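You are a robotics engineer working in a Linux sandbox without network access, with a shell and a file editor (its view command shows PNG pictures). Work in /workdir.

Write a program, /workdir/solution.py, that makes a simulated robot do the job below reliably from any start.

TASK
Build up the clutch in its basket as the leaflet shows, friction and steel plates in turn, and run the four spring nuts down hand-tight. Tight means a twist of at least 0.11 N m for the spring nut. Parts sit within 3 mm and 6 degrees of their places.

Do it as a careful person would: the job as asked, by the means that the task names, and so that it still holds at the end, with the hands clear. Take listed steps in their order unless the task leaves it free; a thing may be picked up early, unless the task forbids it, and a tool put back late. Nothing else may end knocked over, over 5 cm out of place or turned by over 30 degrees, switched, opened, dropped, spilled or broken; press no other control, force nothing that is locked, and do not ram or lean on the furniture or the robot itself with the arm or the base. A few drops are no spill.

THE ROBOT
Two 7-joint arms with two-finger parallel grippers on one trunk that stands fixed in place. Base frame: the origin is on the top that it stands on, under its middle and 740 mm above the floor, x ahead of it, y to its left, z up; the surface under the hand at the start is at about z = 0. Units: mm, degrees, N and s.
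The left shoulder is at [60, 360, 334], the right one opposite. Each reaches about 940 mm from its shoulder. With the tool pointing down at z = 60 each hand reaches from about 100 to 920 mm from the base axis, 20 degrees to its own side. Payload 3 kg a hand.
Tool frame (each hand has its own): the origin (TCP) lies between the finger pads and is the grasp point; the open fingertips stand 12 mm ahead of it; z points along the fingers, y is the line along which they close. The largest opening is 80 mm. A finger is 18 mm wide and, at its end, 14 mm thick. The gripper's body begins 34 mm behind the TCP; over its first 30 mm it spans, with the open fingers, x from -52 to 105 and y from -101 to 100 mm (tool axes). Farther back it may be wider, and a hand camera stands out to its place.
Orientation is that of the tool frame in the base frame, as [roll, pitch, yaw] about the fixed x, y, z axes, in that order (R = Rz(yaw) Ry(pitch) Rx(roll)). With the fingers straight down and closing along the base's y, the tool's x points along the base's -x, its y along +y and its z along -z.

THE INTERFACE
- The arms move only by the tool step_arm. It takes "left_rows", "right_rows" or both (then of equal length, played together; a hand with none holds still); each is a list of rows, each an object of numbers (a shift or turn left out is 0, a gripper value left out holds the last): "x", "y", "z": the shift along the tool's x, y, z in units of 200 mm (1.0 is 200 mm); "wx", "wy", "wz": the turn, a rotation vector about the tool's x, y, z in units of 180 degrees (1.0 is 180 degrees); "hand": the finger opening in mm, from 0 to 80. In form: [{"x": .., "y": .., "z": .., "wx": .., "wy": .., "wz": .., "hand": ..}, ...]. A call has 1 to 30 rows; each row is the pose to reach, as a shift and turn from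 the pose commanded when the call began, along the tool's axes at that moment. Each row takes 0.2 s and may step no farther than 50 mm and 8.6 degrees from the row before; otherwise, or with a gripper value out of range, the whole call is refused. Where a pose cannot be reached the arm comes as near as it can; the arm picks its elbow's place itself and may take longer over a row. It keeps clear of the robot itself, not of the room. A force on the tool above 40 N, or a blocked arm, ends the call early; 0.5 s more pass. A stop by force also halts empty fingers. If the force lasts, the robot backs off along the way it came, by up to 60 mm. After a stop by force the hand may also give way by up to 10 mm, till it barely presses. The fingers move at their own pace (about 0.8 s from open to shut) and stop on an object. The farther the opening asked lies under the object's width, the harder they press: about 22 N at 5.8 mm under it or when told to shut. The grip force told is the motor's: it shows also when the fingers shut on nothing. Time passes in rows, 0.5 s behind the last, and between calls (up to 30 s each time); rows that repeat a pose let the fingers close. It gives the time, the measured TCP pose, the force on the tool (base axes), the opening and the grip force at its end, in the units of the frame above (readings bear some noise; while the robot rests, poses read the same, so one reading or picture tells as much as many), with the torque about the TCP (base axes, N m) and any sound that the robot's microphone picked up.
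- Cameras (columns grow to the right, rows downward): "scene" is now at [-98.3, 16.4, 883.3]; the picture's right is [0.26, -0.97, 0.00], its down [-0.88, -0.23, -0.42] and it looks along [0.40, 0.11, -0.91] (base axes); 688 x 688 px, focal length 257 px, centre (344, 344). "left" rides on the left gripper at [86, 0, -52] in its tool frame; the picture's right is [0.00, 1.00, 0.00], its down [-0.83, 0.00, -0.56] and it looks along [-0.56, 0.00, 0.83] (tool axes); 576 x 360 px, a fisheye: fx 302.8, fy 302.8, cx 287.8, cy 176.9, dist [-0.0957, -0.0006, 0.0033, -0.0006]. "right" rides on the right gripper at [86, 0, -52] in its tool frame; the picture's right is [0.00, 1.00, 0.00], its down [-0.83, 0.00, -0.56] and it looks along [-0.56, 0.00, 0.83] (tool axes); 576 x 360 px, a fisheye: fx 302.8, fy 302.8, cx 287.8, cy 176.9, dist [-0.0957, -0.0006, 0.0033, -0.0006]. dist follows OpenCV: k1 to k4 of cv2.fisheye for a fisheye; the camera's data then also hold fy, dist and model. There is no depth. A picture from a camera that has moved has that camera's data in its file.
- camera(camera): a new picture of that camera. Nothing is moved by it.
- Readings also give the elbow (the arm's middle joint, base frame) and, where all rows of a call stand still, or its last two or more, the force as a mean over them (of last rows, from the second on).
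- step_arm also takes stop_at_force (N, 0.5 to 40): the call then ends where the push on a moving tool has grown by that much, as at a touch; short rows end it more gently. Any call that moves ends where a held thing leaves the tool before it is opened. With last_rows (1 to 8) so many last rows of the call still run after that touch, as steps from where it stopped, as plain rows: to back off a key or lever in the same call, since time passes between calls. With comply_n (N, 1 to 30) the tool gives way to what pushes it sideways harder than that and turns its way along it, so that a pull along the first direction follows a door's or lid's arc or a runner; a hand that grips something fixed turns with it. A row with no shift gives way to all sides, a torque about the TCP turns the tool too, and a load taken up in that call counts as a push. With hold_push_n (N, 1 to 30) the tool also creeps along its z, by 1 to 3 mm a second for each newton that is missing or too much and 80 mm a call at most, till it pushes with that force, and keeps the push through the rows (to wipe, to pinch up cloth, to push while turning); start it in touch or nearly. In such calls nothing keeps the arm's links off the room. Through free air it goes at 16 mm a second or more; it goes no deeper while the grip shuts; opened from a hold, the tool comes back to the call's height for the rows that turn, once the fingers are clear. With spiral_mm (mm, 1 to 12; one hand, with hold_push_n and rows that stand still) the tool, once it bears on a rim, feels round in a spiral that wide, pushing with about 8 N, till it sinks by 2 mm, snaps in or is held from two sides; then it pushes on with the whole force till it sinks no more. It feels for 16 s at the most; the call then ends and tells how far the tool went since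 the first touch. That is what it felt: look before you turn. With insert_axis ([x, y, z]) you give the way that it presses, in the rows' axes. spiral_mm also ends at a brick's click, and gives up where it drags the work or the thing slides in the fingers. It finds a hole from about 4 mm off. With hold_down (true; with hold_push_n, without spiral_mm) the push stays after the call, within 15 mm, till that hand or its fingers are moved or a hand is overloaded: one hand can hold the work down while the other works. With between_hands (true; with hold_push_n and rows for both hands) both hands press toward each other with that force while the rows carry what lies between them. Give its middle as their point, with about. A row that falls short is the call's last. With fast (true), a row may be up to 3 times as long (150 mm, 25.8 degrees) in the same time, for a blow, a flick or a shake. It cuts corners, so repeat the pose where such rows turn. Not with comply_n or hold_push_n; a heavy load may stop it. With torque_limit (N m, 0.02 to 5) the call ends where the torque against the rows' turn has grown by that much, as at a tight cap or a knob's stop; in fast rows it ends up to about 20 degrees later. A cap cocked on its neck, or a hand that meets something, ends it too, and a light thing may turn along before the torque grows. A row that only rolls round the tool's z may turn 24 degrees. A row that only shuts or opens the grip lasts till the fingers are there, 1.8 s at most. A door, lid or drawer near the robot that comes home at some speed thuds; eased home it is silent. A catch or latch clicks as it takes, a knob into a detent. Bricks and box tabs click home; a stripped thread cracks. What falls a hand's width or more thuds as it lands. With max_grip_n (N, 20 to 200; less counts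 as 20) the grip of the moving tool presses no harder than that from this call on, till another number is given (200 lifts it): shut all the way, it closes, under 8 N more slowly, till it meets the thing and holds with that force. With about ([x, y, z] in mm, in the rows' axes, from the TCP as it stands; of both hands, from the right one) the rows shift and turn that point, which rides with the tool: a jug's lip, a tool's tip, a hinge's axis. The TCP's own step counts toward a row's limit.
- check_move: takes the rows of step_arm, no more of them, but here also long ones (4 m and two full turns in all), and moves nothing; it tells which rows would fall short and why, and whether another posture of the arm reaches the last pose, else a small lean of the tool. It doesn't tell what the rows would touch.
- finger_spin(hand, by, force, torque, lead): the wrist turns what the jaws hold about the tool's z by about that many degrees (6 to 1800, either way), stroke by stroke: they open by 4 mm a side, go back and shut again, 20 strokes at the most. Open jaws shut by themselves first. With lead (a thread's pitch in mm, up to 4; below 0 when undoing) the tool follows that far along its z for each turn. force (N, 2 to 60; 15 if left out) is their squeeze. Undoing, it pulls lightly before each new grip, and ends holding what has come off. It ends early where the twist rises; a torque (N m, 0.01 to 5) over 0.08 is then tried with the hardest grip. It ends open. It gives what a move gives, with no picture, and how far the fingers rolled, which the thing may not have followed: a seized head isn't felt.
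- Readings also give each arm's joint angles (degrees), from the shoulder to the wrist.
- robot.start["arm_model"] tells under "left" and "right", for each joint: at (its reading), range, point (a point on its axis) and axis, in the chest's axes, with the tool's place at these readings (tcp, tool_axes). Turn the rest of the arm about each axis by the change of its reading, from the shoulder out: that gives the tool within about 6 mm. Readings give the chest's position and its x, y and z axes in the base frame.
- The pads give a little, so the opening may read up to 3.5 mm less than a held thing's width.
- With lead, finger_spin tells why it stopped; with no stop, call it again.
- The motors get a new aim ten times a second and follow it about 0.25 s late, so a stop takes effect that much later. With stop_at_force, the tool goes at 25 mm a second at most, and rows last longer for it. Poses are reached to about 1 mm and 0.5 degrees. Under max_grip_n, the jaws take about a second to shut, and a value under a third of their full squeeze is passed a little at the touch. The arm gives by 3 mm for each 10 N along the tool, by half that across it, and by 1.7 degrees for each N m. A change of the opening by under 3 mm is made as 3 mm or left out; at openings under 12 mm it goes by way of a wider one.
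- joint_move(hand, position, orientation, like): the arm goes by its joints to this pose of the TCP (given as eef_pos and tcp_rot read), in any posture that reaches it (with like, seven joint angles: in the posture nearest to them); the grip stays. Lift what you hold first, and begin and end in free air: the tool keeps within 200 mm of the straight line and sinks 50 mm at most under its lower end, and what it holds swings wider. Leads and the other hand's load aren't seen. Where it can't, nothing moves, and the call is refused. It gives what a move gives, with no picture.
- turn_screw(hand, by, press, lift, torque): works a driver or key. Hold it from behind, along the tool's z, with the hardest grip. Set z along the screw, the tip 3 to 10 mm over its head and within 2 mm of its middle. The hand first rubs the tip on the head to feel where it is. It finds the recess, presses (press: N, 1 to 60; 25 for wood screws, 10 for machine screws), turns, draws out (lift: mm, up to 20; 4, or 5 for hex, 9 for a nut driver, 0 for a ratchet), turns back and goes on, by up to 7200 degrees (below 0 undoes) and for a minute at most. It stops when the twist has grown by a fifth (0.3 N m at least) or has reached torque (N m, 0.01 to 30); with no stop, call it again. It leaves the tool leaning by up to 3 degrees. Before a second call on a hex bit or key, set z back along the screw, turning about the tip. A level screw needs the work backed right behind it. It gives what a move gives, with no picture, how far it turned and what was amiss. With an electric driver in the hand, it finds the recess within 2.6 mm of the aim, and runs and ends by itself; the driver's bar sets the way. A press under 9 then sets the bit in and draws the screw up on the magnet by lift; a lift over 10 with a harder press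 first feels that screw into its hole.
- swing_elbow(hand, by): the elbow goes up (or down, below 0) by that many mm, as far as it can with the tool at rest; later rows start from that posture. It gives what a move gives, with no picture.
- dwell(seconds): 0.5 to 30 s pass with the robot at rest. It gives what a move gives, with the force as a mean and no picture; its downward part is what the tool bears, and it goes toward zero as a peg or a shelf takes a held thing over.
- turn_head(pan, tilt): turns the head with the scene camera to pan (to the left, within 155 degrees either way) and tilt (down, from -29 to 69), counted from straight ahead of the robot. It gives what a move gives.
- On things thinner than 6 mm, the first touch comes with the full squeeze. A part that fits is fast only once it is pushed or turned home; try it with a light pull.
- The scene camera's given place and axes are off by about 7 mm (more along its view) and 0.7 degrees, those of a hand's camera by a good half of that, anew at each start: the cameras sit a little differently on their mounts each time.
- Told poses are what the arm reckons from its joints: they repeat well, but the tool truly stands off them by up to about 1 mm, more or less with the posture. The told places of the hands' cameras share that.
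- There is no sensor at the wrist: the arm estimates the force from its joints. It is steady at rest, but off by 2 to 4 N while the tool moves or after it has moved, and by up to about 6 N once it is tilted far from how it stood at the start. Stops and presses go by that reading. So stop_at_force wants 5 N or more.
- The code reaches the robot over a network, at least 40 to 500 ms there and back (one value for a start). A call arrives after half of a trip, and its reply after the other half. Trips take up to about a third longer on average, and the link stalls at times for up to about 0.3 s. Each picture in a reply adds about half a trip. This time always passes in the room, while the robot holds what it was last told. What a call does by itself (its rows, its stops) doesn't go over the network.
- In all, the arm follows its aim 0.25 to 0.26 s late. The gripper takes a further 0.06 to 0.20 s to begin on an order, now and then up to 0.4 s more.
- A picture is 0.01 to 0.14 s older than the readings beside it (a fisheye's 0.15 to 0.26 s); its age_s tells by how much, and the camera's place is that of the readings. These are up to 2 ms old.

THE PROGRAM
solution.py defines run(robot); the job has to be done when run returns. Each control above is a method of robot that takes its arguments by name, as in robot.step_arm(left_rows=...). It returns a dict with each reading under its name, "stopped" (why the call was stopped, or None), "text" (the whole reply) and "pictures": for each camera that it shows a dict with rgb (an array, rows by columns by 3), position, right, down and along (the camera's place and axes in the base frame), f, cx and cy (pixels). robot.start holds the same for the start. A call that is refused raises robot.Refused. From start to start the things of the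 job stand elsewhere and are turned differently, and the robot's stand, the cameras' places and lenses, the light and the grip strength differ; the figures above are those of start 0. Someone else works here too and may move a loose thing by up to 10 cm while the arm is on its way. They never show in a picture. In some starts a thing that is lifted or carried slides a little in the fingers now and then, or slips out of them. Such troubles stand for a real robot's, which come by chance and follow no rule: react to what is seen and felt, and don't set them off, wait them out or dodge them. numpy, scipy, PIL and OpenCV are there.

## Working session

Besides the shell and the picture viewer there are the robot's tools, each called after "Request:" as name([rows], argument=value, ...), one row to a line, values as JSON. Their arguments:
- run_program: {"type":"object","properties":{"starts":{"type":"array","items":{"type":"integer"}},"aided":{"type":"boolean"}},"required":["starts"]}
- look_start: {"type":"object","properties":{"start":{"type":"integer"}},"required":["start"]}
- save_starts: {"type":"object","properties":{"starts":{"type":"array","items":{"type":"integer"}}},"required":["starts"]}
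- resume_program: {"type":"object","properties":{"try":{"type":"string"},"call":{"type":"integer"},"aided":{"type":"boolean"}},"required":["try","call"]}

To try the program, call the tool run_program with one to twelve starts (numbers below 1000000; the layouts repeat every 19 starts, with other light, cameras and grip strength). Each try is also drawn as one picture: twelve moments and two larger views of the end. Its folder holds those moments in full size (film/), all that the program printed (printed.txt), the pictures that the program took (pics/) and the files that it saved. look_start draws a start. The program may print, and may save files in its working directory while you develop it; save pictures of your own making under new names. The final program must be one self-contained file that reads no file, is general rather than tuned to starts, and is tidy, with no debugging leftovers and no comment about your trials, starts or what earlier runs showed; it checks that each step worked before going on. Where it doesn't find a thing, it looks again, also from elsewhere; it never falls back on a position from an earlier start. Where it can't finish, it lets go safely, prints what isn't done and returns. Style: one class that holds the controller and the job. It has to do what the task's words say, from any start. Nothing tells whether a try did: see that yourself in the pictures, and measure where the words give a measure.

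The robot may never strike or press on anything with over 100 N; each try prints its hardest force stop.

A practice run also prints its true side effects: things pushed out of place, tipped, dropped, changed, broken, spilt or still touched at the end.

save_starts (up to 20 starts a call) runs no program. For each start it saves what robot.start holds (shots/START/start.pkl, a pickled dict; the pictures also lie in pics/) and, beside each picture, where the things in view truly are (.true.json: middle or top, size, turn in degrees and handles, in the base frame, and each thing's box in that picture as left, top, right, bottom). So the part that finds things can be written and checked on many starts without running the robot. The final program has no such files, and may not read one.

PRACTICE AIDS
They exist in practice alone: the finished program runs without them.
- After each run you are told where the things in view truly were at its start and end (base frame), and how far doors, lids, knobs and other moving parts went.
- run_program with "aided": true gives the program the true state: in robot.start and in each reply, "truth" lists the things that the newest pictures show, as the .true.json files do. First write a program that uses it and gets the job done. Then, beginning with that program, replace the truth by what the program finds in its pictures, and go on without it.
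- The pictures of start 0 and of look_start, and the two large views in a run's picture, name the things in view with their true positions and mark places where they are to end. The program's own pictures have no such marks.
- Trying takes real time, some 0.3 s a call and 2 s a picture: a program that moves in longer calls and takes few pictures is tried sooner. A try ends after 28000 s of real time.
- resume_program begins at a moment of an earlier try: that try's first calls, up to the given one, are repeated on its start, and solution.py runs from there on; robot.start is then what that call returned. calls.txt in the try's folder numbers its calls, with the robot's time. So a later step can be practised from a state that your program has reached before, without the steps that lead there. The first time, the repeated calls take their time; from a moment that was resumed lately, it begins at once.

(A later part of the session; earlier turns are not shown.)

Request:
run_program(starts=[120,121,122,123,124,125,126,127,128,129,130,131])

```text
start 120: the program ran to its end; ended at 1865 s after 609 calls; force stops 0; side effects: none; picture: runs/048_start120/film.png
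truly, at the start (base frame, mm): thrust washer middle [340.0, 5.0, 18.0], turned -90.0 degrees; clutch hub middle [233.0, 312.0, 39.0], turned 89.0 degrees; friction plate middle [460.0, 450.0, 18.0], turned -90.0 degrees; steel plate middle [460.0, -30.0, 17.0], turned -90.0 degrees; friction plate middle [460.0, 290.0, 18.0], turned -90.0 degrees; steel plate middle [460.0, -190.0, 17.0], turned -90.0 degrees; friction plate middle [460.0, 130.0, 18.0], turned -90.0 degrees; pressure plate middle [262.0, 510.0, 17.0], turned -35.0 degrees; lifter plate middle [260.0, -5.0, 14.0], turned -90.0 degrees; clutch spring middle [259.0, -241.0, 21.0], turned 167.0 degrees; clutch spring middle [296.0, -289.0, 21.0], turned 102.0 degrees; clutch spring middle [131.0, -189.0, 12.0], turned -143.0 degrees; clutch spring middle [201.0, -203.0, 21.0], turned 161.0 degrees; release bearing middle [359.0, -68.0, 14.0], turned -27.0 degrees; push pin middle [338.0, -169.0, 18.0], turned -1.0 degrees; spring nut middle [161.0, -112.0, 8.0], turned -161.0 degrees
truly, at the end (base frame, mm): clutch hub middle [282.0, 131.0, 75.0], turned 89.0 degrees; friction plate middle [282.0, 131.0, 61.0], turned -90.0 degrees; friction plate middle [283.0, 131.0, 56.0], turned -90.0 degrees; friction plate middle [282.0, 131.0, 51.0], turned -90.0 degrees; pressure plate middle [282.0, 131.0, 70.0], turned -90.0 degrees; lifter plate middle [281.0, 131.0, 95.0], turned -1.0 degrees; clutch spring middle [263.0, 113.0, 78.0], turned -133.0 degrees; clutch spring middle [300.0, 149.0, 78.0], turned 161.0 degrees; clutch spring middle [300.0, 111.0, 78.0], turned -99.0 degrees; release bearing middle [281.0, 131.0, 100.0], turned -10.0 degrees; push pin middle [281.0, 132.0, 105.0], turned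 -71.0 degrees; spring nut middle [301.0, 149.0, 102.0], turned 170.0 degrees; spring nut middle [264.0, 112.0, 102.0], turned 48.0 degrees; spring nut middle [300.0, 112.0, 102.0], turned 28.0 degrees; spring nut middle [264.0, 149.0, 102.0], turned 90.0 degrees; folded work t-shirt middle [554.0, -639.0, 29.0], turned -89.0 degrees
The clutch is built up and its nuts are tight.
fitted 19 calls 609 t 1865 cpu 67 mem 295

start 121: the program ran to its end; ended at 2040 s after 571 calls; force stops 0; side effects: none; picture: runs/048_start121/film.png
truly, at the start (base frame, mm): thrust washer middle [290.0, 5.0, 18.0], turned -90.0 degrees; clutch hub middle [232.0, 295.0, 39.0], turned -90.0 degrees; friction plate middle [410.0, 450.0, 18.0], turned -90.0 degrees; steel plate middle [410.0, -30.0, 17.0], turned -90.0 degrees; friction plate middle [410.0, 290.0, 18.0], turned -90.0 degrees; steel plate middle [410.0, -190.0, 17.0], turned -90.0 degrees; friction plate middle [410.0, 130.0, 18.0], turned -90.0 degrees; pressure plate middle [265.0, 451.0, 17.0], turned 0.0 degrees; lifter plate middle [210.0, -5.0, 14.0], turned -90.0 degrees; clutch spring middle [107.0, -97.0, 12.0], turned 65.0 degrees; clutch spring middle [199.0, -136.0, 21.0], turned -17.0 degrees; clutch spring middle [241.0, -167.0, 21.0], turned -136.0 degrees; clutch spring middle [140.0, -196.0, 12.0], turned -175.0 degrees; release bearing middle [293.0, -122.0, 14.0], turned -36.0 degrees; spring nut middle [99.0, -171.0, 8.0], turned -146.0 degrees; spring nut middle [129.0, -243.0, 8.0], turned 90.0 degrees
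truly, at the end (base frame, mm): clutch hub middle [232.0, 130.0, 75.0], turned -90.0 degrees; friction plate middle [232.0, 131.0, 61.0], turned -89.0 degrees; friction plate middle [232.0, 131.0, 56.0], turned -89.0 degrees; friction plate middle [232.0, 130.0, 51.0], turned -90.0 degrees; pressure plate middle [232.0, 131.0, 70.0], turned -90.0 degrees; lifter plate middle [231.0, 131.0, 95.0], turned 0.0 degrees; clutch spring middle [250.0, 113.0, 78.0], turned 110.0 degrees; clutch spring middle [214.0, 112.0, 78.0], turned 58.0 degrees; clutch spring middle [250.0, 148.0, 78.0], turned -78.0 degrees; clutch spring middle [214.0, 149.0, 78.0], turned -83.0 degrees; release bearing middle [231.0, 130.0, 100.0], turned -20.0 degrees; push pin middle [231.0, 130.0, 105.0], turned -167.0 degrees; spring nut middle [214.0, 112.0, 102.0], turned -120.0 degrees; spring nut middle [251.0, 112.0, 102.0], turned -15.0 degrees; spring nut middle [251.0, 149.0, 102.0], turned -44.0 degrees; spring nut middle [214.0, 149.0, 102.0], turned 55.0 degrees
The clutch is built up and its nuts are tight.
fitted 19 calls 571 t 2039 cpu 62 mem 289

start 122: the program ran to its end; ended at 1895 s after 599 calls; force stops 0; side effects: none; picture: runs/048_start122/film.png
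truly, at the start (base frame, mm): thrust washer middle [340.0, 5.0, 18.0], turned -90.0 degrees; clutch hub middle [241.0, 279.0, 39.0], turned -83.0 degrees; friction plate middle [460.0, 450.0, 18.0], turned -90.0 degrees; steel plate middle [460.0, -30.0, 17.0], turned -90.0 degrees; friction plate middle [460.0, 290.0, 18.0], turned -90.0 degrees; steel plate middle [460.0, -190.0, 17.0], turned -90.0 degrees; friction plate middle [460.0, 130.0, 18.0], turned -90.0 degrees; pressure plate middle [307.0, 470.0, 17.0], turned -55.0 degrees; lifter plate middle [260.0, -5.0, 14.0], turned -90.0 degrees; clutch spring middle [317.0, -186.0, 21.0], turned -94.0 degrees; clutch spring middle [306.0, -117.0, 21.0], turned 99.0 degrees; clutch spring middle [129.0, -261.0, 12.0], turned -86.0 degrees; clutch spring middle [250.0, -103.0, 21.0], turned 29.0 degrees; release bearing middle [355.0, -105.0, 14.0], turned -90.0 degrees; push pin middle [472.0, -109.0, 18.0], turned 14.0 degrees; spring nut middle [204.0, -219.0, 17.0], turned -63.0 degrees
truly, at the end (base frame, mm): clutch hub middle [283.0, 130.0, 75.0], turned -90.0 degrees; friction plate middle [283.0, 130.0, 61.0], turned -90.0 degrees; friction plate middle [283.0, 130.0, 56.0], turned -90.0 degrees; friction plate middle [283.0, 130.0, 51.0], turned -90.0 degrees; pressure plate middle [282.0, 131.0, 70.0], turned 180.0 degrees; lifter plate middle [282.0, 131.0, 95.0], turned 0.0 degrees; clutch spring middle [264.0, 113.0, 78.0], turned -35.0 degrees; clutch spring middle [301.0, 112.0, 78.0], turned 27.0 degrees; clutch spring middle [301.0, 149.0, 78.0], turned 88.0 degrees; release bearing middle [282.0, 131.0, 100.0], turned -76.0 degrees; push pin middle [282.0, 131.0, 105.0], turned 9.0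 degrees; spring nut middle [301.0, 149.0, 102.0], turned 172.0 degrees; spring nut middle [264.0, 112.0, 102.0], turned -36.0 degrees; spring nut middle [265.0, 149.0, 102.0], turned 11.0 degrees; spring nut middle [301.0, 112.0, 102.0], turned -115.0 degrees; folded work t-shirt middle [554.0, -639.0, 29.0], turned -89.0 degrees
The clutch is built up and its nuts are tight.
fitted 19 calls 599 t 1895 cpu 71 mem 303

start 123: the program ran to its end; ended at 2641 s after 574 calls; force stops 0; side effects: none; picture: runs/048_start123/film.png
truly, at the start (base frame, mm): thrust washer middle [340.0, 5.0, 18.0], turned -90.0 degrees; clutch hub middle [265.0, 290.0, 39.0], turned 58.0 degrees; friction plate middle [460.0, 450.0, 18.0], turned -90.0 degrees; steel plate middle [460.0, -30.0, 17.0], turned -90.0 degrees; friction plate middle [460.0, 290.0, 18.0], turned -90.0 degrees; steel plate middle [460.0, -190.0, 17.0], turned -90.0 degrees; friction plate middle [460.0, 130.0, 18.0], turned -90.0 degrees; pressure plate middle [278.0, 540.0, 17.0], turned -7.0 degrees; lifter plate middle [260.0, -5.0, 14.0], turned -90.0 degrees; clutch spring middle [229.0, -231.0, 21.0], turned -85.0 degrees; clutch spring middle [177.0, -83.0, 9.0], turned -91.0 degrees; clutch spring middle [258.0, -280.0, 21.0], turned 10.0 degrees; clutch spring middle [218.0, -161.0, 21.0], turned -91.0 degrees; release bearing middle [326.0, -88.0, 14.0], turned -117.0 degrees; push pin middle [328.0, -155.0, 18.0], turned -35.0 degrees; spring nut middle [280.0, -190.0, 17.0], turned 78.0 degrees
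truly, at the end (base frame, mm): clutch hub middle [282.0, 130.0, 75.0], turned 89.0 degrees; friction plate middle [282.0, 130.0, 61.0], turned -89.0 degrees; friction plate middle [282.0, 130.0, 56.0], turned -89.0 degrees; friction plate middle [282.0, 130.0, 51.0], turned -89.0 degrees; pressure plate middle [282.0, 130.0, 70.0], turned -90.0 degrees; lifter plate middle [282.0, 131.0, 95.0], turned -2.0 degrees; clutch spring middle [264.0, 150.0, 78.0], turned -9.0 degrees; clutch spring middle [300.0, 149.0, 78.0], turned 69.0 degrees; release bearing middle [282.0, 131.0, 100.0], turned -71.0 degrees; push pin middle [282.0, 132.0, 105.0], turned -35.0 degrees; spring nut middle [301.0, 148.0, 102.0], turned 85.0 degrees; spring nut middle [264.0, 149.0, 102.0], turned 61.0 degrees; spring nut middle [300.0, 111.0, 102.0], turned -57.0 degrees; spring nut middle [263.0, 112.0, 102.0], turned -6.0 degrees; folded work t-shirt middle [554.0, -639.0, 29.0], turned -89.0 degrees; folded work t-shirt middle [571.0, -634.0, 9.0], turned -91.0 degrees
The clutch is built up and its nuts are tight.
fitted 19 calls 574 t 2641 cpu 67 mem 289

start 124: the program ran to its end; ended at 1710 s after 548 calls; force stops 0; side effects: none; picture: runs/048_start124/film.png
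truly, at the start (base frame, mm): thrust washer middle [340.0, 5.0, 18.0], turned -90.0 degrees; clutch hub middle [238.0, 286.0, 39.0], turned 103.0 degrees; friction plate middle [460.0, 450.0, 18.0], turned -90.0 degrees; steel plate middle [460.0, -30.0, 17.0], turned -90.0 degrees; friction plate middle [460.0, 290.0, 18.0], turned -90.0 degrees; steel plate middle [460.0, -190.0, 17.0], turned -90.0 degrees; friction plate middle [460.0, 130.0, 18.0], turned -90.0 degrees; pressure plate middle [266.0, 536.0, 17.0], turned -80.0 degrees; lifter plate middle [260.0, -5.0, 14.0], turned -90.0 degrees; clutch spring middle [240.0, -164.0, 21.0], turned -16.0 degrees; clutch spring middle [293.0, -98.0, 21.0], turned -45.0 degrees; clutch spring middle [166.0, -237.0, 12.0], turned 21.0 degrees; clutch spring middle [134.0, -195.0, 12.0], turned -172.0 degrees; release bearing middle [370.0, -165.0, 14.0], turned 73.0 degrees; push pin middle [319.0, -46.0, 18.0], turned 31.0 degrees; clutch leaflet middle [668.0, 156.0, 133.0], turned -90.0 degrees
truly, at the end (base frame, mm): friction plate middle [282.0, 131.0, 61.0], turned -90.0 degrees; friction plate middle [282.0, 130.0, 51.0], turned -90.0 degrees; pressure plate middle [283.0, 131.0, 70.0], turned -92.0 degrees; lifter plate middle [282.0, 131.0, 95.0], turned -2.0 degrees; release bearing middle [283.0, 131.0, 100.0], turned 117.0 degrees; push pin middle [283.0, 131.0, 105.0], turned 31.0 degrees; spring nut middle [300.0, 112.0, 102.0], turned -166.0 degrees; folded work t-shirt middle [554.0, -639.0, 29.0], turned -89.0 degrees; folded work t-shirt middle [571.0, -634.0, 9.0], turned -91.0 degrees; orange work t-shirt middle [182.0, -643.0, 48.0], its own corners (two of the hem, then the upper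 outer ends) [[182.0, -515.0, 14.0], [207.0, -651.0, 6.0], [60.0, -540.0, 5.0], [247.0, -564.0, 5.0]], the middle of its top edge [153.0, -772.0, 9.0], 13% lying open
The clutch is built up and its nuts are tight.
fitted 19 calls 548 t 1710 cpu 60 mem 300

start 125: the program ran to its end; ended at 1789 s after 597 calls; force stops 0; side effects: none; picture: runs/048_start125/film.png
truly, at the start (base frame, mm): thrust washer middle [340.0, 5.0, 18.0], turned -90.0 degrees; clutch hub middle [256.0, 296.0, 39.0], turned 45.0 degrees; friction plate middle [460.0, 450.0, 18.0], turned -90.0 degrees; steel plate middle [460.0, -30.0, 17.0], turned -90.0 degrees; friction plate middle [460.0, 290.0, 18.0], turned -90.0 degrees; steel plate middle [460.0, -190.0, 17.0], turned -90.0 degrees; friction plate middle [460.0, 130.0, 18.0], turned -90.0 degrees; pressure plate middle [252.0, 491.0, 17.0], turned 149.0 degrees; lifter plate middle [260.0, -5.0, 14.0], turned -90.0 degrees; clutch spring middle [247.0, -130.0, 21.0], turned 149.0 degrees; clutch spring middle [214.0, -315.0, 9.0], turned 1.0 degrees; clutch spring middle [179.0, -174.0, 9.0], turned -90.0 degrees; clutch spring middle [258.0, -306.0, 12.0], turned -140.0 degrees; release bearing middle [351.0, -127.0, 14.0], turned 149.0 degrees; push pin middle [353.0, -71.0, 18.0], turned 178.0 degrees; spring nut middle [304.0, -307.0, 8.0], turned -179.0 degrees
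truly, at the end (base frame, mm): clutch hub middle [283.0, 130.0, 75.0], turned -1.0 degrees; friction plate middle [282.0, 131.0, 61.0], turned -90.0 degrees; friction plate middle [282.0, 131.0, 56.0], turned -91.0 degrees; friction plate middle [282.0, 130.0, 51.0], turned -91.0 degrees; pressure plate middle [282.0, 131.0, 70.0], turned 89.0 degrees; lifter plate middle [282.0, 131.0, 95.0], turned -2.0 degrees; clutch spring middle [301.0, 149.0, 78.0], turned -151.0 degrees; clutch spring middle [301.0, 112.0, 78.0], turned 36.0 degrees; clutch spring middle [264.0, 149.0, 78.0], turned 24.0 degrees; release bearing middle [282.0, 131.0, 100.0], turned 151.0 degrees; push pin middle [281.0, 131.0, 105.0], turned -167.0 degrees; spring nut middle [300.0, 112.0, 102.0], turned -42.0 degrees; spring nut middle [264.0, 113.0, 102.0], turned 56.0 degrees; spring nut middle [301.0, 148.0, 102.0], turned -91.0 degrees; spring nut middle [265.0, 149.0, 102.0], turned -2.0 degrees; folded work t-shirt middle [554.0, -639.0, 29.0], turned -89.0 degrees
The clutch is built up and its nuts are tight.
fitted 19 calls 597 t 1789 cpu 63 mem 291

start 126: the program ran to its end; ended at 1744 s after 542 calls; force stops 0; side effects: none; picture: runs/048_start126/film.png
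truly, at the start (base frame, mm): thrust washer middle [340.0, 5.0, 18.0], turned -90.0 degrees; clutch hub middle [236.0, 336.0, 39.0], turned 100.0 degrees; friction plate middle [460.0, 450.0, 18.0], turned -90.0 degrees; steel plate middle [460.0, -30.0, 17.0], turned -90.0 degrees; friction plate middle [460.0, 290.0, 18.0], turned -90.0 degrees; steel plate middle [460.0, -190.0, 17.0], turned -90.0 degrees; friction plate middle [460.0, 130.0, 18.0], turned -90.0 degrees; pressure plate middle [222.0, 516.0, 17.0], turned 52.0 degrees; lifter plate middle [260.0, -5.0, 14.0], turned -90.0 degrees; clutch spring middle [274.0, -112.0, 21.0], turned -90.0 degrees; clutch spring middle [269.0, -168.0, 21.0], turned 136.0 degrees; clutch spring middle [159.0, -224.0, 12.0], turned 114.0 degrees; clutch spring middle [55.0, -239.0, 12.0], turned 168.0 degrees; release bearing middle [372.0, -113.0, 14.0], turned 171.0 degrees; push pin middle [336.0, -64.0, 18.0], turned 45.0 degrees; spring nut middle [316.0, -199.0, 17.0], turned -122.0 degrees
truly, at the end (base frame, mm): clutch hub middle [282.0, 130.0, 75.0], turned 89.0 degrees; friction plate middle [282.0, 130.0, 61.0], turned -90.0 degrees; steel plate middle [282.0, 130.0, 54.0], turned -90.0 degrees; friction plate middle [282.0, 130.0, 56.0], turned -90.0 degrees; steel plate middle [283.0, 131.0, 58.0], turned -90.0 degrees; friction plate middle [282.0, 131.0, 51.0], turned -90.0 degrees; pressure plate middle [282.0, 131.0, 70.0], turned -1.0 degrees; lifter plate middle [282.0, 132.0, 95.0], turned -1.0 degrees; release bearing middle [282.0, 132.0, 100.0], turned -174.0 degrees; push pin middle [282.0, 132.0, 105.0], turned 59.0 degrees; spring nut middle [264.0, 112.0, 102.0], turned -63.0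 degrees; spring nut middle [264.0, 149.0, 102.0], turned 160.0 degrees; spring nut middle [301.0, 148.0, 102.0], turned -12.0 degrees; spring nut middle [300.0, 112.0, 102.0], turned -7.0 degrees; folded work t-shirt middle [554.0, -639.0, 29.0], turned -89.0 degrees; folded work t-shirt middle [571.0, -634.0, 9.0], turned -91.0 degrees
The clutch is built up and its nuts are tight.
fitted 19 calls 542 t 1744 cpu 59 mem 318

start 127: the program ran to its end; ended at 2025 s after 557 calls; force stops 0; side effects: none; picture: runs/048_start127/film.png
truly, at the start (base frame, mm): thrust washer middle [340.0, 5.0, 18.0], turned -90.0 degrees; clutch hub middle [282.0, 295.0, 39.0], turned -90.0 degrees; friction plate middle [460.0, 450.0, 18.0], turned -90.0 degrees; steel plate middle [460.0, -30.0, 17.0], turned -90.0 degrees; friction plate middle [460.0, 290.0, 18.0], turned -90.0 degrees; steel plate middle [460.0, -190.0, 17.0], turned -90.0 degrees; friction plate middle [460.0, 130.0, 18.0], turned -90.0 degrees; pressure plate middle [226.0, 439.0, 17.0], turned -26.0 degrees; lifter plate middle [260.0, -5.0, 14.0], turned -90.0 degrees; clutch spring middle [302.0, -105.0, 21.0], turned 54.0 degrees; clutch spring middle [238.0, -263.0, 21.0], turned -142.0 degrees; clutch spring middle [141.0, -275.0, 12.0], turned -77.0 degrees; clutch spring middle [231.0, -106.0, 21.0], turned 119.0 degrees; release bearing middle [348.0, -68.0, 14.0], turned -91.0 degrees; push pin middle [351.0, -174.0, 18.0], turned 52.0 degrees; spring nut middle [60.0, -188.0, 8.0], turned 122.0 degrees
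truly, at the end (base frame, mm): clutch hub middle [282.0, 130.0, 75.0], turned -91.0 degrees; friction plate middle [282.0, 130.0, 61.0], turned -89.0 degrees; friction plate middle [282.0, 130.0, 56.0], turned -89.0 degrees; friction plate middle [282.0, 130.0, 51.0], turned -89.0 degrees; pressure plate middle [282.0, 131.0, 70.0], turned -90.0 degrees; lifter plate middle [281.0, 131.0, 95.0], turned -1.0 degrees; clutch spring middle [300.0, 148.0, 78.0], turned -82.0 degrees; clutch spring middle [301.0, 112.0, 78.0], turned -2.0 degrees; clutch spring middle [264.0, 148.0, 78.0], turned 164.0 degrees; release bearing middle [282.0, 131.0, 100.0], turned 180.0 degrees; push pin middle [282.0, 131.0, 105.0], turned 54.0 degrees; spring nut middle [300.0, 112.0, 102.0], turned 127.0 degrees; spring nut middle [264.0, 149.0, 102.0], turned 110.0 degrees; spring nut middle [301.0, 148.0, 102.0], turned 129.0 degrees; spring nut middle [263.0, 112.0, 102.0], turned -3.0 degrees; folded work t-shirt middle [554.0, -639.0, 29.0], turned -89.0 degrees
The clutch is built up and its nuts are tight.
fitted 19 calls 557 t 2025 cpu 66 mem 299

start 128: the program ran to its end; ended at 2030 s after 599 calls; force stops 0; side effects: none; picture: runs/048_start128/film.png
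truly, at the start (base frame, mm): thrust washer middle [340.0, 5.0, 18.0], turned -90.0 degrees; clutch hub middle [225.0, 314.0, 39.0], turned 108.0 degrees; friction plate middle [460.0, 450.0, 18.0], turned -90.0 degrees; steel plate middle [460.0, -30.0, 17.0], turned -90.0 degrees; friction plate middle [460.0, 290.0, 18.0], turned -90.0 degrees; steel plate middle [460.0, -190.0, 17.0], turned -90.0 degrees; friction plate middle [460.0, 130.0, 18.0], turned -90.0 degrees; pressure plate middle [286.0, 525.0, 17.0], turned -34.0 degrees; lifter plate middle [260.0, -5.0, 14.0], turned -90.0 degrees; clutch spring middle [110.0, -107.0, 12.0], turned 161.0 degrees; clutch spring middle [164.0, -121.0, 12.0], turned -46.0 degrees; clutch spring middle [255.0, -280.0, 21.0], turned -106.0 degrees; clutch spring middle [161.0, -169.0, 12.0], turned -135.0 degrees; release bearing middle [323.0, -88.0, 14.0], turned 164.0 degrees; push pin middle [334.0, -205.0, 18.0], turned 95.0 degrees; spring nut middle [250.0, -173.0, 17.0], turned 126.0 degrees
truly, at the end (base frame, mm): clutch hub middle [282.0, 130.0, 75.0], turned 90.0 degrees; friction plate middle [282.0, 130.0, 61.0], turned -89.0 degrees; friction plate middle [282.0, 130.0, 56.0], turned -89.0 degrees; friction plate middle [282.0, 130.0, 51.0], turned -89.0 degrees; pressure plate middle [282.0, 130.0, 70.0], turned 1.0 degrees; lifter plate middle [281.0, 131.0, 95.0], turned 0.0 degrees; clutch spring middle [300.0, 112.0, 78.0], turned -153.0 degrees; clutch spring middle [263.0, 149.0, 78.0], turned -1.0 degrees; clutch spring middle [300.0, 149.0, 78.0], turned -47.0 degrees; release bearing middle [281.0, 131.0, 100.0], turned -130.0 degrees; push pin middle [281.0, 131.0, 105.0], turned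 106.0 degrees; spring nut middle [300.0, 148.0, 102.0], turned 135.0 degrees; spring nut middle [264.0, 112.0, 102.0], turned -52.0 degrees; spring nut middle [264.0, 148.0, 102.0], turned -148.0 degrees; spring nut middle [300.0, 112.0, 102.0], turned 53.0 degrees; folded work t-shirt middle [554.0, -639.0, 29.0], turned -89.0 degrees
The clutch is built up and its nuts are tight.
fitted 19 calls 599 t 2030 cpu 66 mem 290

start 129: the program ran to its end; ended at 1901 s after 543 calls; force stops 0; side effects: none; picture: runs/048_start129/film.png
truly, at the start (base frame, mm): thrust washer middle [340.0, 5.0, 18.0], turned -90.0 degrees; clutch hub middle [282.0, 295.0, 39.0], turned -90.0 degrees; friction plate middle [460.0, 450.0, 18.0], turned -90.0 degrees; steel plate middle [460.0, -30.0, 17.0], turned -90.0 degrees; friction plate middle [460.0, 290.0, 18.0], turned -90.0 degrees; steel plate middle [460.0, -190.0, 17.0], turned -90.0 degrees; friction plate middle [460.0, 130.0, 18.0], turned -90.0 degrees; pressure plate middle [279.0, 496.0, 17.0], turned 72.0 degrees; lifter plate middle [260.0, -5.0, 14.0], turned -90.0 degrees; clutch spring middle [278.0, -211.0, 21.0], turned -175.0 degrees; clutch spring middle [269.0, -272.0, 21.0], turned 79.0 degrees; clutch spring middle [93.0, -166.0, 12.0], turned 145.0 degrees; clutch spring middle [228.0, -286.0, 21.0], turned -22.0 degrees; release bearing middle [355.0, -105.0, 14.0], turned -90.0 degrees; push pin middle [335.0, -210.0, 18.0], turned -32.0 degrees; spring nut middle [318.0, -279.0, 17.0], turned 121.0 degrees
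truly, at the end (base frame, mm): clutch hub middle [282.0, 130.0, 75.0], turned -90.0 degrees; friction plate middle [282.0, 130.0, 61.0], turned -89.0 degrees; friction plate middle [282.0, 130.0, 56.0], turned -89.0 degrees; friction plate middle [282.0, 130.0, 51.0], turned -89.0 degrees; pressure plate middle [283.0, 130.0, 70.0], turned 91.0 degrees; lifter plate middle [281.0, 130.0, 95.0], turned -1.0 degrees; clutch spring middle [300.0, 149.0, 78.0], turned -116.0 degrees; clutch spring middle [301.0, 112.0, 78.0], turned 145.0 degrees; clutch spring middle [264.0, 149.0, 78.0], turned 85.0 degrees; release bearing middle [282.0, 130.0, 100.0], turned -75.0 degrees; push pin middle [282.0, 131.0, 105.0], turned -16.0 degrees; spring nut middle [301.0, 112.0, 102.0], turned -46.0 degrees; spring nut middle [301.0, 148.0, 102.0], turned -36.0 degrees; spring nut middle [264.0, 112.0, 102.0], turned -137.0 degrees; spring nut middle [264.0, 149.0, 102.0], turned 44.0 degrees; folded work t-shirt middle [554.0, -639.0, 29.0], turned -89.0 degrees
The clutch is built up and its nuts are tight.
fitted 19 calls 543 t 1901 cpu 64 mem 329

start 130: the program ran to its end; ended at 2264 s after 539 calls; force stops 0; side effects: none; picture: runs/048_start130/film.png
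truly, at the start (base frame, mm): thrust washer middle [340.0, 5.0, 18.0], turned -90.0 degrees; clutch hub middle [275.0, 283.0, 39.0], turned 16.0 degrees; friction plate middle [460.0, 450.0, 18.0], turned -90.0 degrees; steel plate middle [460.0, -30.0, 17.0], turned -90.0 degrees; friction plate middle [460.0, 290.0, 18.0], turned -90.0 degrees; steel plate middle [460.0, -190.0, 17.0], turned -90.0 degrees; friction plate middle [460.0, 130.0, 18.0], turned -90.0 degrees; pressure plate middle [207.0, 433.0, 17.0], turned 100.0 degrees; lifter plate middle [260.0, -5.0, 14.0], turned -90.0 degrees; clutch spring middle [203.0, -149.0, 21.0], turned 98.0 degrees; clutch spring middle [130.0, -223.0, 12.0], turned 32.0 degrees; clutch spring middle [143.0, -269.0, 12.0], turned 144.0 degrees; clutch spring middle [261.0, -226.0, 21.0], turned 71.0 degrees; release bearing middle [339.0, -40.0, 14.0], turned 92.0 degrees; push pin middle [352.0, -114.0, 18.0], turned 163.0 degrees; spring nut middle [283.0, -98.0, 17.0], turned 163.0 degrees
truly, at the end (base frame, mm): friction plate middle [282.0, 130.0, 61.0], turned -90.0 degrees; friction plate middle [282.0, 130.0, 56.0], turned -90.0 degrees; friction plate middle [282.0, 130.0, 51.0], turned -91.0 degrees; pressure plate middle [282.0, 130.0, 70.0], turned 90.0 degrees; lifter plate middle [281.0, 131.0, 95.0], turned -2.0 degrees; release bearing middle [281.0, 130.0, 100.0], turned 95.0 degrees; push pin middle [280.0, 130.0, 105.0], turned 174.0 degrees; spring nut middle [301.0, 148.0, 102.0], turned -158.0 degrees; spring nut middle [300.0, 111.0, 102.0], turned 128.0 degrees; spring nut middle [263.0, 112.0, 102.0], turned -95.0 degrees; spring nut middle [264.0, 149.0, 102.0], turned 148.0 degrees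; folded work t-shirt middle [554.0, -639.0, 29.0], turned -89.0 degrees; folded work t-shirt middle [571.0, -634.0, 9.0], turned -91.0 degrees; orange work t-shirt middle [182.0, -643.0, 48.0], its own corners (two of the hem, then the upper outer ends) [[181.0, -515.0, 14.0], [207.0, -651.0, 6.0], [60.0, -540.0, 5.0], [247.0, -564.0, 5.0]], the middle of its top edge [153.0, -772.0, 9.0], 13% lying open
The clutch is built up and its nuts are tight.
fitted 19 calls 539 t 2264 cpu 58 mem 313

start 131: the program ran to its end; ended at 1951 s after 623 calls; force stops 0; side effects: none; picture: runs/048_start131/film.png
truly, at the start (base frame, mm): thrust washer middle [340.0, 5.0, 18.0], turned -90.0 degrees; clutch hub middle [282.0, 295.0, 39.0], turned -90.0 degrees; friction plate middle [460.0, 450.0, 18.0], turned -90.0 degrees; steel plate middle [460.0, -30.0, 17.0], turned -90.0 degrees; friction plate middle [460.0, 290.0, 18.0], turned -90.0 degrees; steel plate middle [460.0, -190.0, 17.0], turned -90.0 degrees; friction plate middle [460.0, 130.0, 18.0], turned -90.0 degrees; pressure plate middle [226.0, 464.0, 17.0], turned 10.0 degrees; lifter plate middle [260.0, -5.0, 14.0], turned -90.0 degrees; clutch spring middle [223.0, -209.0, 21.0], turned -59.0 degrees; clutch spring middle [164.0, -222.0, 12.0], turned 166.0 degrees; clutch spring middle [224.0, -310.0, 9.0], turned 0.0 degrees; clutch spring middle [291.0, -311.0, 9.0], turned 1.0 degrees; release bearing middle [373.0, -135.0, 14.0], turned 44.0 degrees; push pin middle [364.0, -229.0, 18.0], turned -79.0 degrees; spring nut middle [237.0, -153.0, 17.0], turned -9.0 degrees
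truly, at the end (base frame, mm): clutch hub middle [282.0, 130.0, 75.0], turned -90.0 degrees; friction plate middle [282.0, 130.0, 61.0], turned -89.0 degrees; friction plate middle [282.0, 130.0, 56.0], turned -90.0 degrees; friction plate middle [282.0, 130.0, 51.0], turned -90.0 degrees; pressure plate middle [282.0, 130.0, 70.0], turned 0.0 degrees; lifter plate middle [281.0, 131.0, 95.0], turned 0.0 degrees; clutch spring middle [300.0, 148.0, 78.0], turned 10.0 degrees; clutch spring middle [300.0, 112.0, 78.0], turned 10.0 degrees; clutch spring middle [263.0, 148.0, 78.0], turned -50.0 degrees; release bearing middle [281.0, 131.0, 100.0], turned 64.0 degrees; push pin middle [281.0, 131.0, 105.0], turned -59.0 degrees; spring nut middle [301.0, 148.0, 102.0], turned -5.0 degrees; spring nut middle [264.0, 112.0, 102.0], turned 0.0 degrees; spring nut middle [264.0, 148.0, 102.0], turned -49.0 degrees; spring nut middle [301.0, 112.0, 102.0], turned -92.0 degrees; folded work t-shirt middle [554.0, -639.0, 29.0], turned -89.0 degrees
The clutch is built up and its nuts are tight.
fitted 19 calls 623 t 1950 cpu 61 mem 267
```

```bash
cd /workdir; cp solution.py sol_048.py; for s in $(seq 120 131); do echo "--- $s: steps $(grep -ac '== step' runs/048_start$s/log.txt) pickF $(grep -ac 'pick  -> False' runs/048_start$s/log.txt) insF $(grep -ac 'insert.*-> False' runs/048_start$s/log.txt) sitsF $(grep -ac 'sits  -> False' runs/048_start$s/log.txt) slid $(grep -ac 'has_slid  -> True' runs/048_start$s/log.txt) stray $(grep -ac 'find_stray' runs/048_start$s/log.txt) tightF $(grep -ac 'tighten.*False' runs/048_start$s/log.txt) afresh $(grep -ac AFRESH runs/048_start$s/log.txt)"; grep -a -i "slip\|leaves\|left the\|thud\|crack\|REFUSED" runs/048_start$s/log.txt | cut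 -c1-260; done
```

```text
--- 120: steps 31 pickF 1 insF 0 sitsF 0 slid 0 stray 0 tightF 0 afresh 0
--- 121: steps 29 pickF 1 insF 0 sitsF 0 slid 0 stray 0 tightF 0 afresh 0
--- 122: steps 30 pickF 1 insF 3 sitsF 6 slid 0 stray 5 tightF 0 afresh 0
   #48 t115 step_a r [283.4, 129.8, 91.5] F [-0.7, -0.5, 2.6] M [0.17, 0.08, 0.23] w 0.0 32.7  stopped in row 9 (right hand): the held thing left the tool; the commanded pose is now the measured one 
   #291 t599 step_a r [408.8, -58.1, 99.0] F [1.7, 0.1, 2.0] M [0.0, 0.09, 0.28] w 0.0 32.7  stopped in row 6 (right hand): the held thing left the tool; the commanded pose is now the measured one 
   #572 t1850 step_a r [347.9, 77.4, 127.5] F [0.2, -0.6, 1.6] M [0.29, -0.04, 0.14] w 0.0 32.7  stopped in row 9 (right hand): the held thing left the tool; the commanded pose is now the measured one 
--- 123: steps 27 pickF 0 insF 1 sitsF 0 slid 0 stray 1 tightF 0 afresh 0
   #410 t1758 step_a r [308.7, 89.5, 132.6] F [0.3, 0.8, -1.0] M [-0.11, -0.02, -0.31] w 0.0 20.8  stopped in row 9 (right hand): the held thing left the tool; the commanded pose is now the measured one 
--- 124: steps 26 pickF 0 insF 0 sitsF 0 slid 1 stray 0 tightF 0 afresh 0
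--- 125: steps 31 pickF 1 insF 0 sitsF 0 slid 0 stray 0 tightF 0 afresh 0
--- 126: steps 26 pickF 0 insF 1 sitsF 0 slid 0 stray 2 tightF 0 afresh 0
   #374 t893 step_a r [308.6, 12.3, 111.9] F [0.0, -2.0, -2.8] M [0.09, -0.04, -0.05] w 0.0 27.9  stopped in row 14 (right hand): the held thing left the tool; the commanded pose is now the measured one 
--- 127: steps 27 pickF 1 insF 1 sitsF 3 slid 1 stray 2 tightF 0 afresh 0
   #509 t1929 step_a r [323.8, 42.5, 113.6] F [-0.5, -1.2, -1.5] M [-0.14, -0.16, -0.02] w 0.0 33.3  stopped in row 5 (right hand): the held thing left the tool; the commanded pose is now the measured one 
--- 128: steps 29 pickF 2 insF 1 sitsF 0 slid 0 stray 0 tightF 0 afresh 0
--- 129: steps 28 pickF 2 insF 0 sitsF 0 slid 1 stray 0 tightF 0 afresh 0
   #242 t480 step_a r [374.4, -29.5, 65.5] F [-0.9, -0.7, 1.7] M [0.16, 0.01, -0.01] w 0.0 13.8  stopped in row 3 (right hand): the held thing left the tool; the commanded pose is now the measured one 
   #302 t597 step_a r [430.4, -26.1, 65.5] F [0.6, -1.3, 2.1] M [0.13, 0.05, 0.03] w 0.0 14.8  stopped in row 3 (right hand): the held thing left the tool; the commanded pose is now the measured one 
--- 130: steps 26 pickF 2 insF 0 sitsF 0 slid 0 stray 0 tightF 0 afresh 0
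--- 131: steps 33 pickF 4 insF 0 sitsF 0 slid 0 stray 0 tightF 0 afresh 0
   #291 t626 step_a l [224.1, -309.6, 51.1] F [1.8, -0.6, 0.2] M [-0.02, 0.19, 0.16] w 0.0 16.3  stopped in row 3 (left hand): the held thing left the tool; the commanded pose is now the measured one 
   #432 t1068 step_a r [176.3, -100.2, 52.2] F [-0.9, 1.8, 1.3] M [-0.34, -0.24, 0.21] w 0.0 16.3  stopped in row 3 (right hand): the held thing left the tool; the commanded pose is now the measured one 
   #497 t1350 step_a l [302.9, -93.4, 52.5] F [0.7, -0.5, 0.5] M [0.06, 0.07, 0.09] w 0.0 17.5  stopped in row 9 (left hand): the held thing left the tool; the commanded pose is now the measured one 
```

View /workdir/runs/048_start124/film.png

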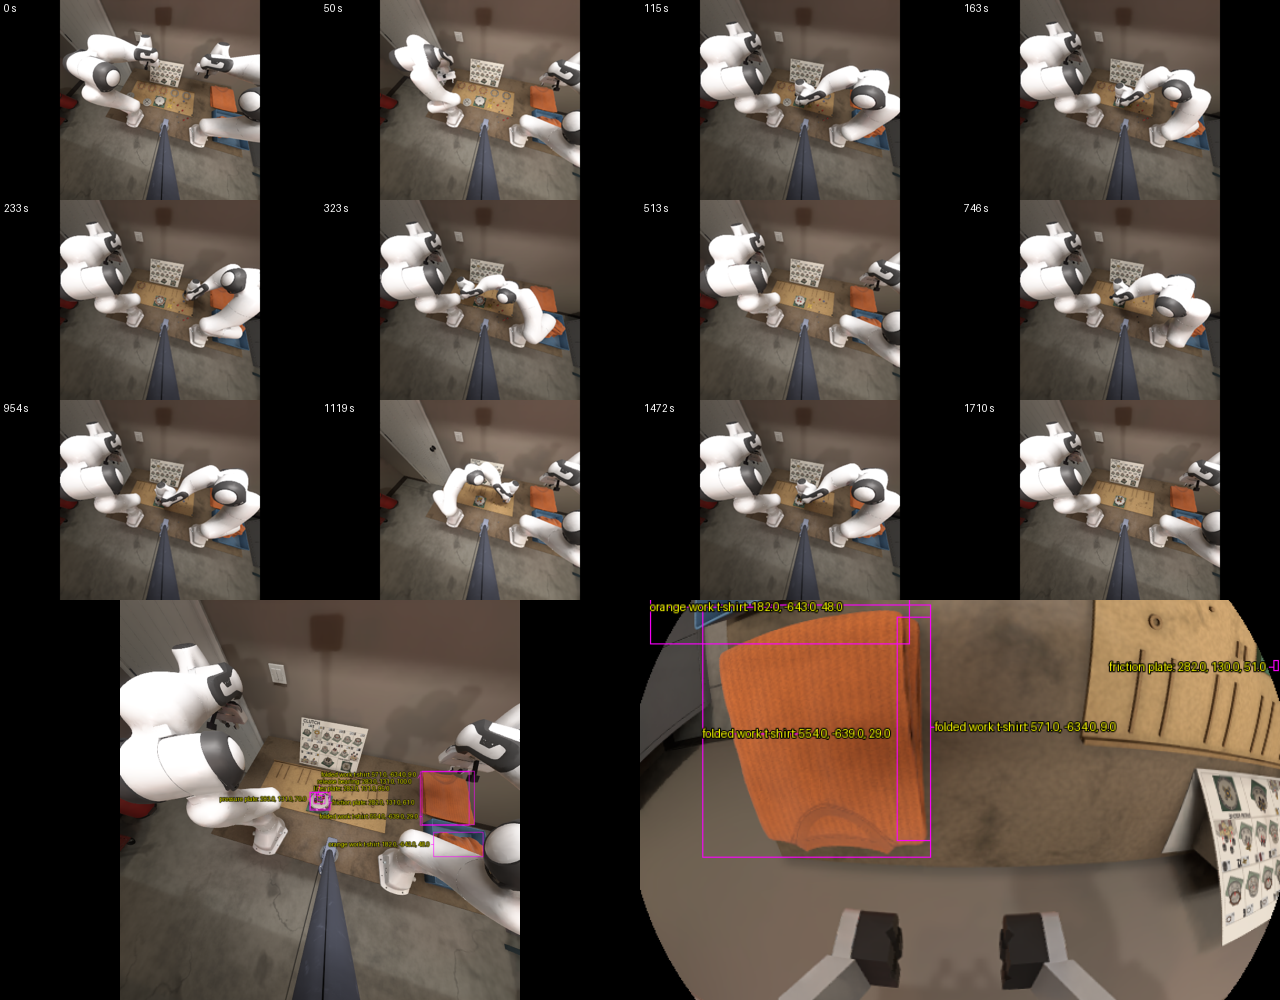

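```bash
cd /workdir; cat > endsheet.py <<'E'
import sys,glob,cv2,numpy as np
ims=[]
for d in sorted(glob.glob('runs/%s_start*'%sys.argv[1])):
    f=sorted(glob.glob(d+'/pics/*.png'),key=lambda f:int(f.split('/')[-1].split('_')[0]))[-1]
    im=cv2.imread(f)[40:300,158:418]; im=cv2.resize(im,(340,340),interpolation=cv2.INTER_CUBIC)
    im=np.uint8(255*np.clip(im/np.percentile(im,99),0,1)**0.75); cv2.putText(im,d.split('start')[-1],(4,16),0,0.6,(0,255,255),2); ims.append(im)
while len(ims)%4: ims.append(ims[0]*0)
cv2.imwrite('v/ends.png',np.vstack([np.hstack(ims[i:i+4]) for i in range(0,len(ims),4)]))
E
python3 endsheet.py 048; grep -a " spin \|tighten" runs/048_start124/log.txt | cut -c1-330 | head -24
```

```text
   #350 t645 spin [301.3, 148.2, 118.2] [-179.5, 0.5, 134.7] F [0.4, 0.4, 0.1] M [0.04, 0.03, 0.04] w 25.2 None {'fingers rolled': 720.0, 'strokes': 5}
   #352 t695 spin [302.5, 147.5, 113.3] [-179.3, 0.2, 134.1] F [1.9, -1.0, -0.8] M [0.13, 0.1, -0.01] w 25.2 None {'fingers rolled': 720.0, 'strokes': 5}
   #354 t746 spin [301.4, 147.9, 112.4] [-179.8, 0.2, 133.7] F [2.5, -0.2, 0.4] M [0.09, 0.19, 0.0] w 25.2 None {'fingers rolled': 720.0, 'strokes': 5}
   #356 t771 spin [301.7, 147.3, 115.3] [179.9, 0.3, -44.3] F [2.7, -1.1, -0.1] M [0.09, 0.13, 0.03] w 25.2 the twist at the wrist rose to the torque asked for {'fingers rolled': 42.0, 'strokes': 2}
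   #358 t786 spin [301.4, 146.9, 115.0] [180.0, 0.1, -92.4] F [2.2, 0.8, 0.6] M [-0.08, 0.16, 0.01] w 25.2 the twist at the wrist rose to the torque asked for {'fingers rolled': 37.0, 'strokes': 2}
   #360 t797 spin [300.8, 148.7, 114.8] [180.0, -0.1, 117.7] F [2.6, -1.1, 1.1] M [0.16, 0.14, 0.05] w 25.2 None {'fingers rolled': 150.0, 'strokes': 2}
   tighten right -> True
   #395 t905 spin [263.5, 111.5, 117.9] [179.8, -1.0, -45.5] F [-1.0, -0.5, 1.2] M [0.1, -0.15, 0.0] w 25.2 None {'fingers rolled': 720.0, 'strokes': 6}
   #397 t954 spin [263.9, 112.1, 113.7] [179.9, 0.2, -46.0] F [1.8, -2.3, -1.0] M [0.28, 0.11, 0.01] w 25.2 None {'fingers rolled': 720.0, 'strokes': 6}
   #399 t1004 spin [264.2, 111.7, 113.2] [-179.6, 0.4, -46.4] F [1.3, 1.0, 1.4] M [-0.03, 0.13, -0.01] w 25.2 None {'fingers rolled': 720.0, 'strokes': 6}
   #401 t1046 spin [263.7, 111.9, 116.2] [-179.7, 0.1, 53.6] F [1.7, -0.4, 0.6] M [0.12, 0.07, 0.0] w 24.9 the twist at the wrist rose to the torque asked for {'fingers rolled': 235.0, 'strokes': 5}
   #403 t1062 spin [263.7, 111.8, 115.2] [-179.9, 0.1, 54.3] F [1.8, 0.3, 0.8] M [0.0, 0.11, -0.04] w 25.2 the twist at the wrist rose to the torque asked for {'fingers rolled': 53.0, 'strokes': 2}
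   #405 t1073 spin [263.7, 112.2, 114.9] [-180.0, 0.1, -95.6] F [1.9, -0.1, -1.3] M [0.08, 0.09, 0.01] w 25.2 None {'fingers rolled': 150.0, 'strokes': 2}
   tighten right -> True
   #446 t1194 spin [264.4, 147.8, 119.4] [179.9, 0.5, 134.3] F [1.6, 0.1, -1.1] M [0.03, 0.12, -0.08] w 25.2 None {'fingers rolled': 720.0, 'strokes': 5}
   #448 t1246 spin [264.8, 149.1, 112.9] [-179.7, 0.0, 134.2] F [1.7, 0.3, -0.3] M [0.11, 0.15, -0.04] w 25.2 None {'fingers rolled': 720.0, 'strokes': 5}
   #450 t1296 spin [264.4, 149.2, 113.5] [179.9, 0.3, 133.8] F [0.3, 0.3, 1.2] M [0.04, -0.19, 0.12] w 25.2 None {'fingers rolled': 720.0, 'strokes': 5}
   #452 t1320 spin [265.4, 148.3, 115.0] [179.9, 0.2, -40.9] F [1.0, -0.8, -1.3] M [0.11, 0.04, 0.03] w 25.2 the twist at the wrist rose to the torque asked for {'fingers rolled': 43.0, 'strokes': 2}
   #454 t1336 spin [265.4, 148.2, 114.6] [179.9, 0.4, -41.9] F [0.8, -0.7, -0.9] M [0.2, 0.03, -0.11] w 25.2 the twist at the wrist rose to the torque asked for {'fingers rolled': 53.0, 'strokes': 2}
   #456 t1346 spin [265.4, 148.8, 115.0] [-180.0, -0.2, 168.3] F [1.2, -1.1, 0.3] M [0.17, 0.05, -0.04] w 25.2 None {'fingers rolled': 150.0, 'strokes': 2}
   tighten right -> True
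   #496 t1472 spin [300.6, 110.8, 118.8] [179.9, -0.6, -45.2] F [2.1, -1.0, 2.5] M [0.07, 0.14, 0.02] w 25.2 None {'fingers rolled': 720.0, 'strokes': 6}
   #498 t1522 spin [301.3, 111.1, 114.1] [-179.7, -0.7, -45.5] F [1.5, -1.0, 1.6] M [0.08, 0.05, -0.07] w 25.2 None {'fingers rolled': 720.0, 'strokes': 6}
   #500 t1573 spin [301.7, 111.3, 112.9] [-179.8, 0.7, -45.8] F [0.4, -1.0, 0.1] M [0.08, -0.13, 0.03] w 25.2 None {'fingers rolled': 720.0, 'strokes': 6}
```

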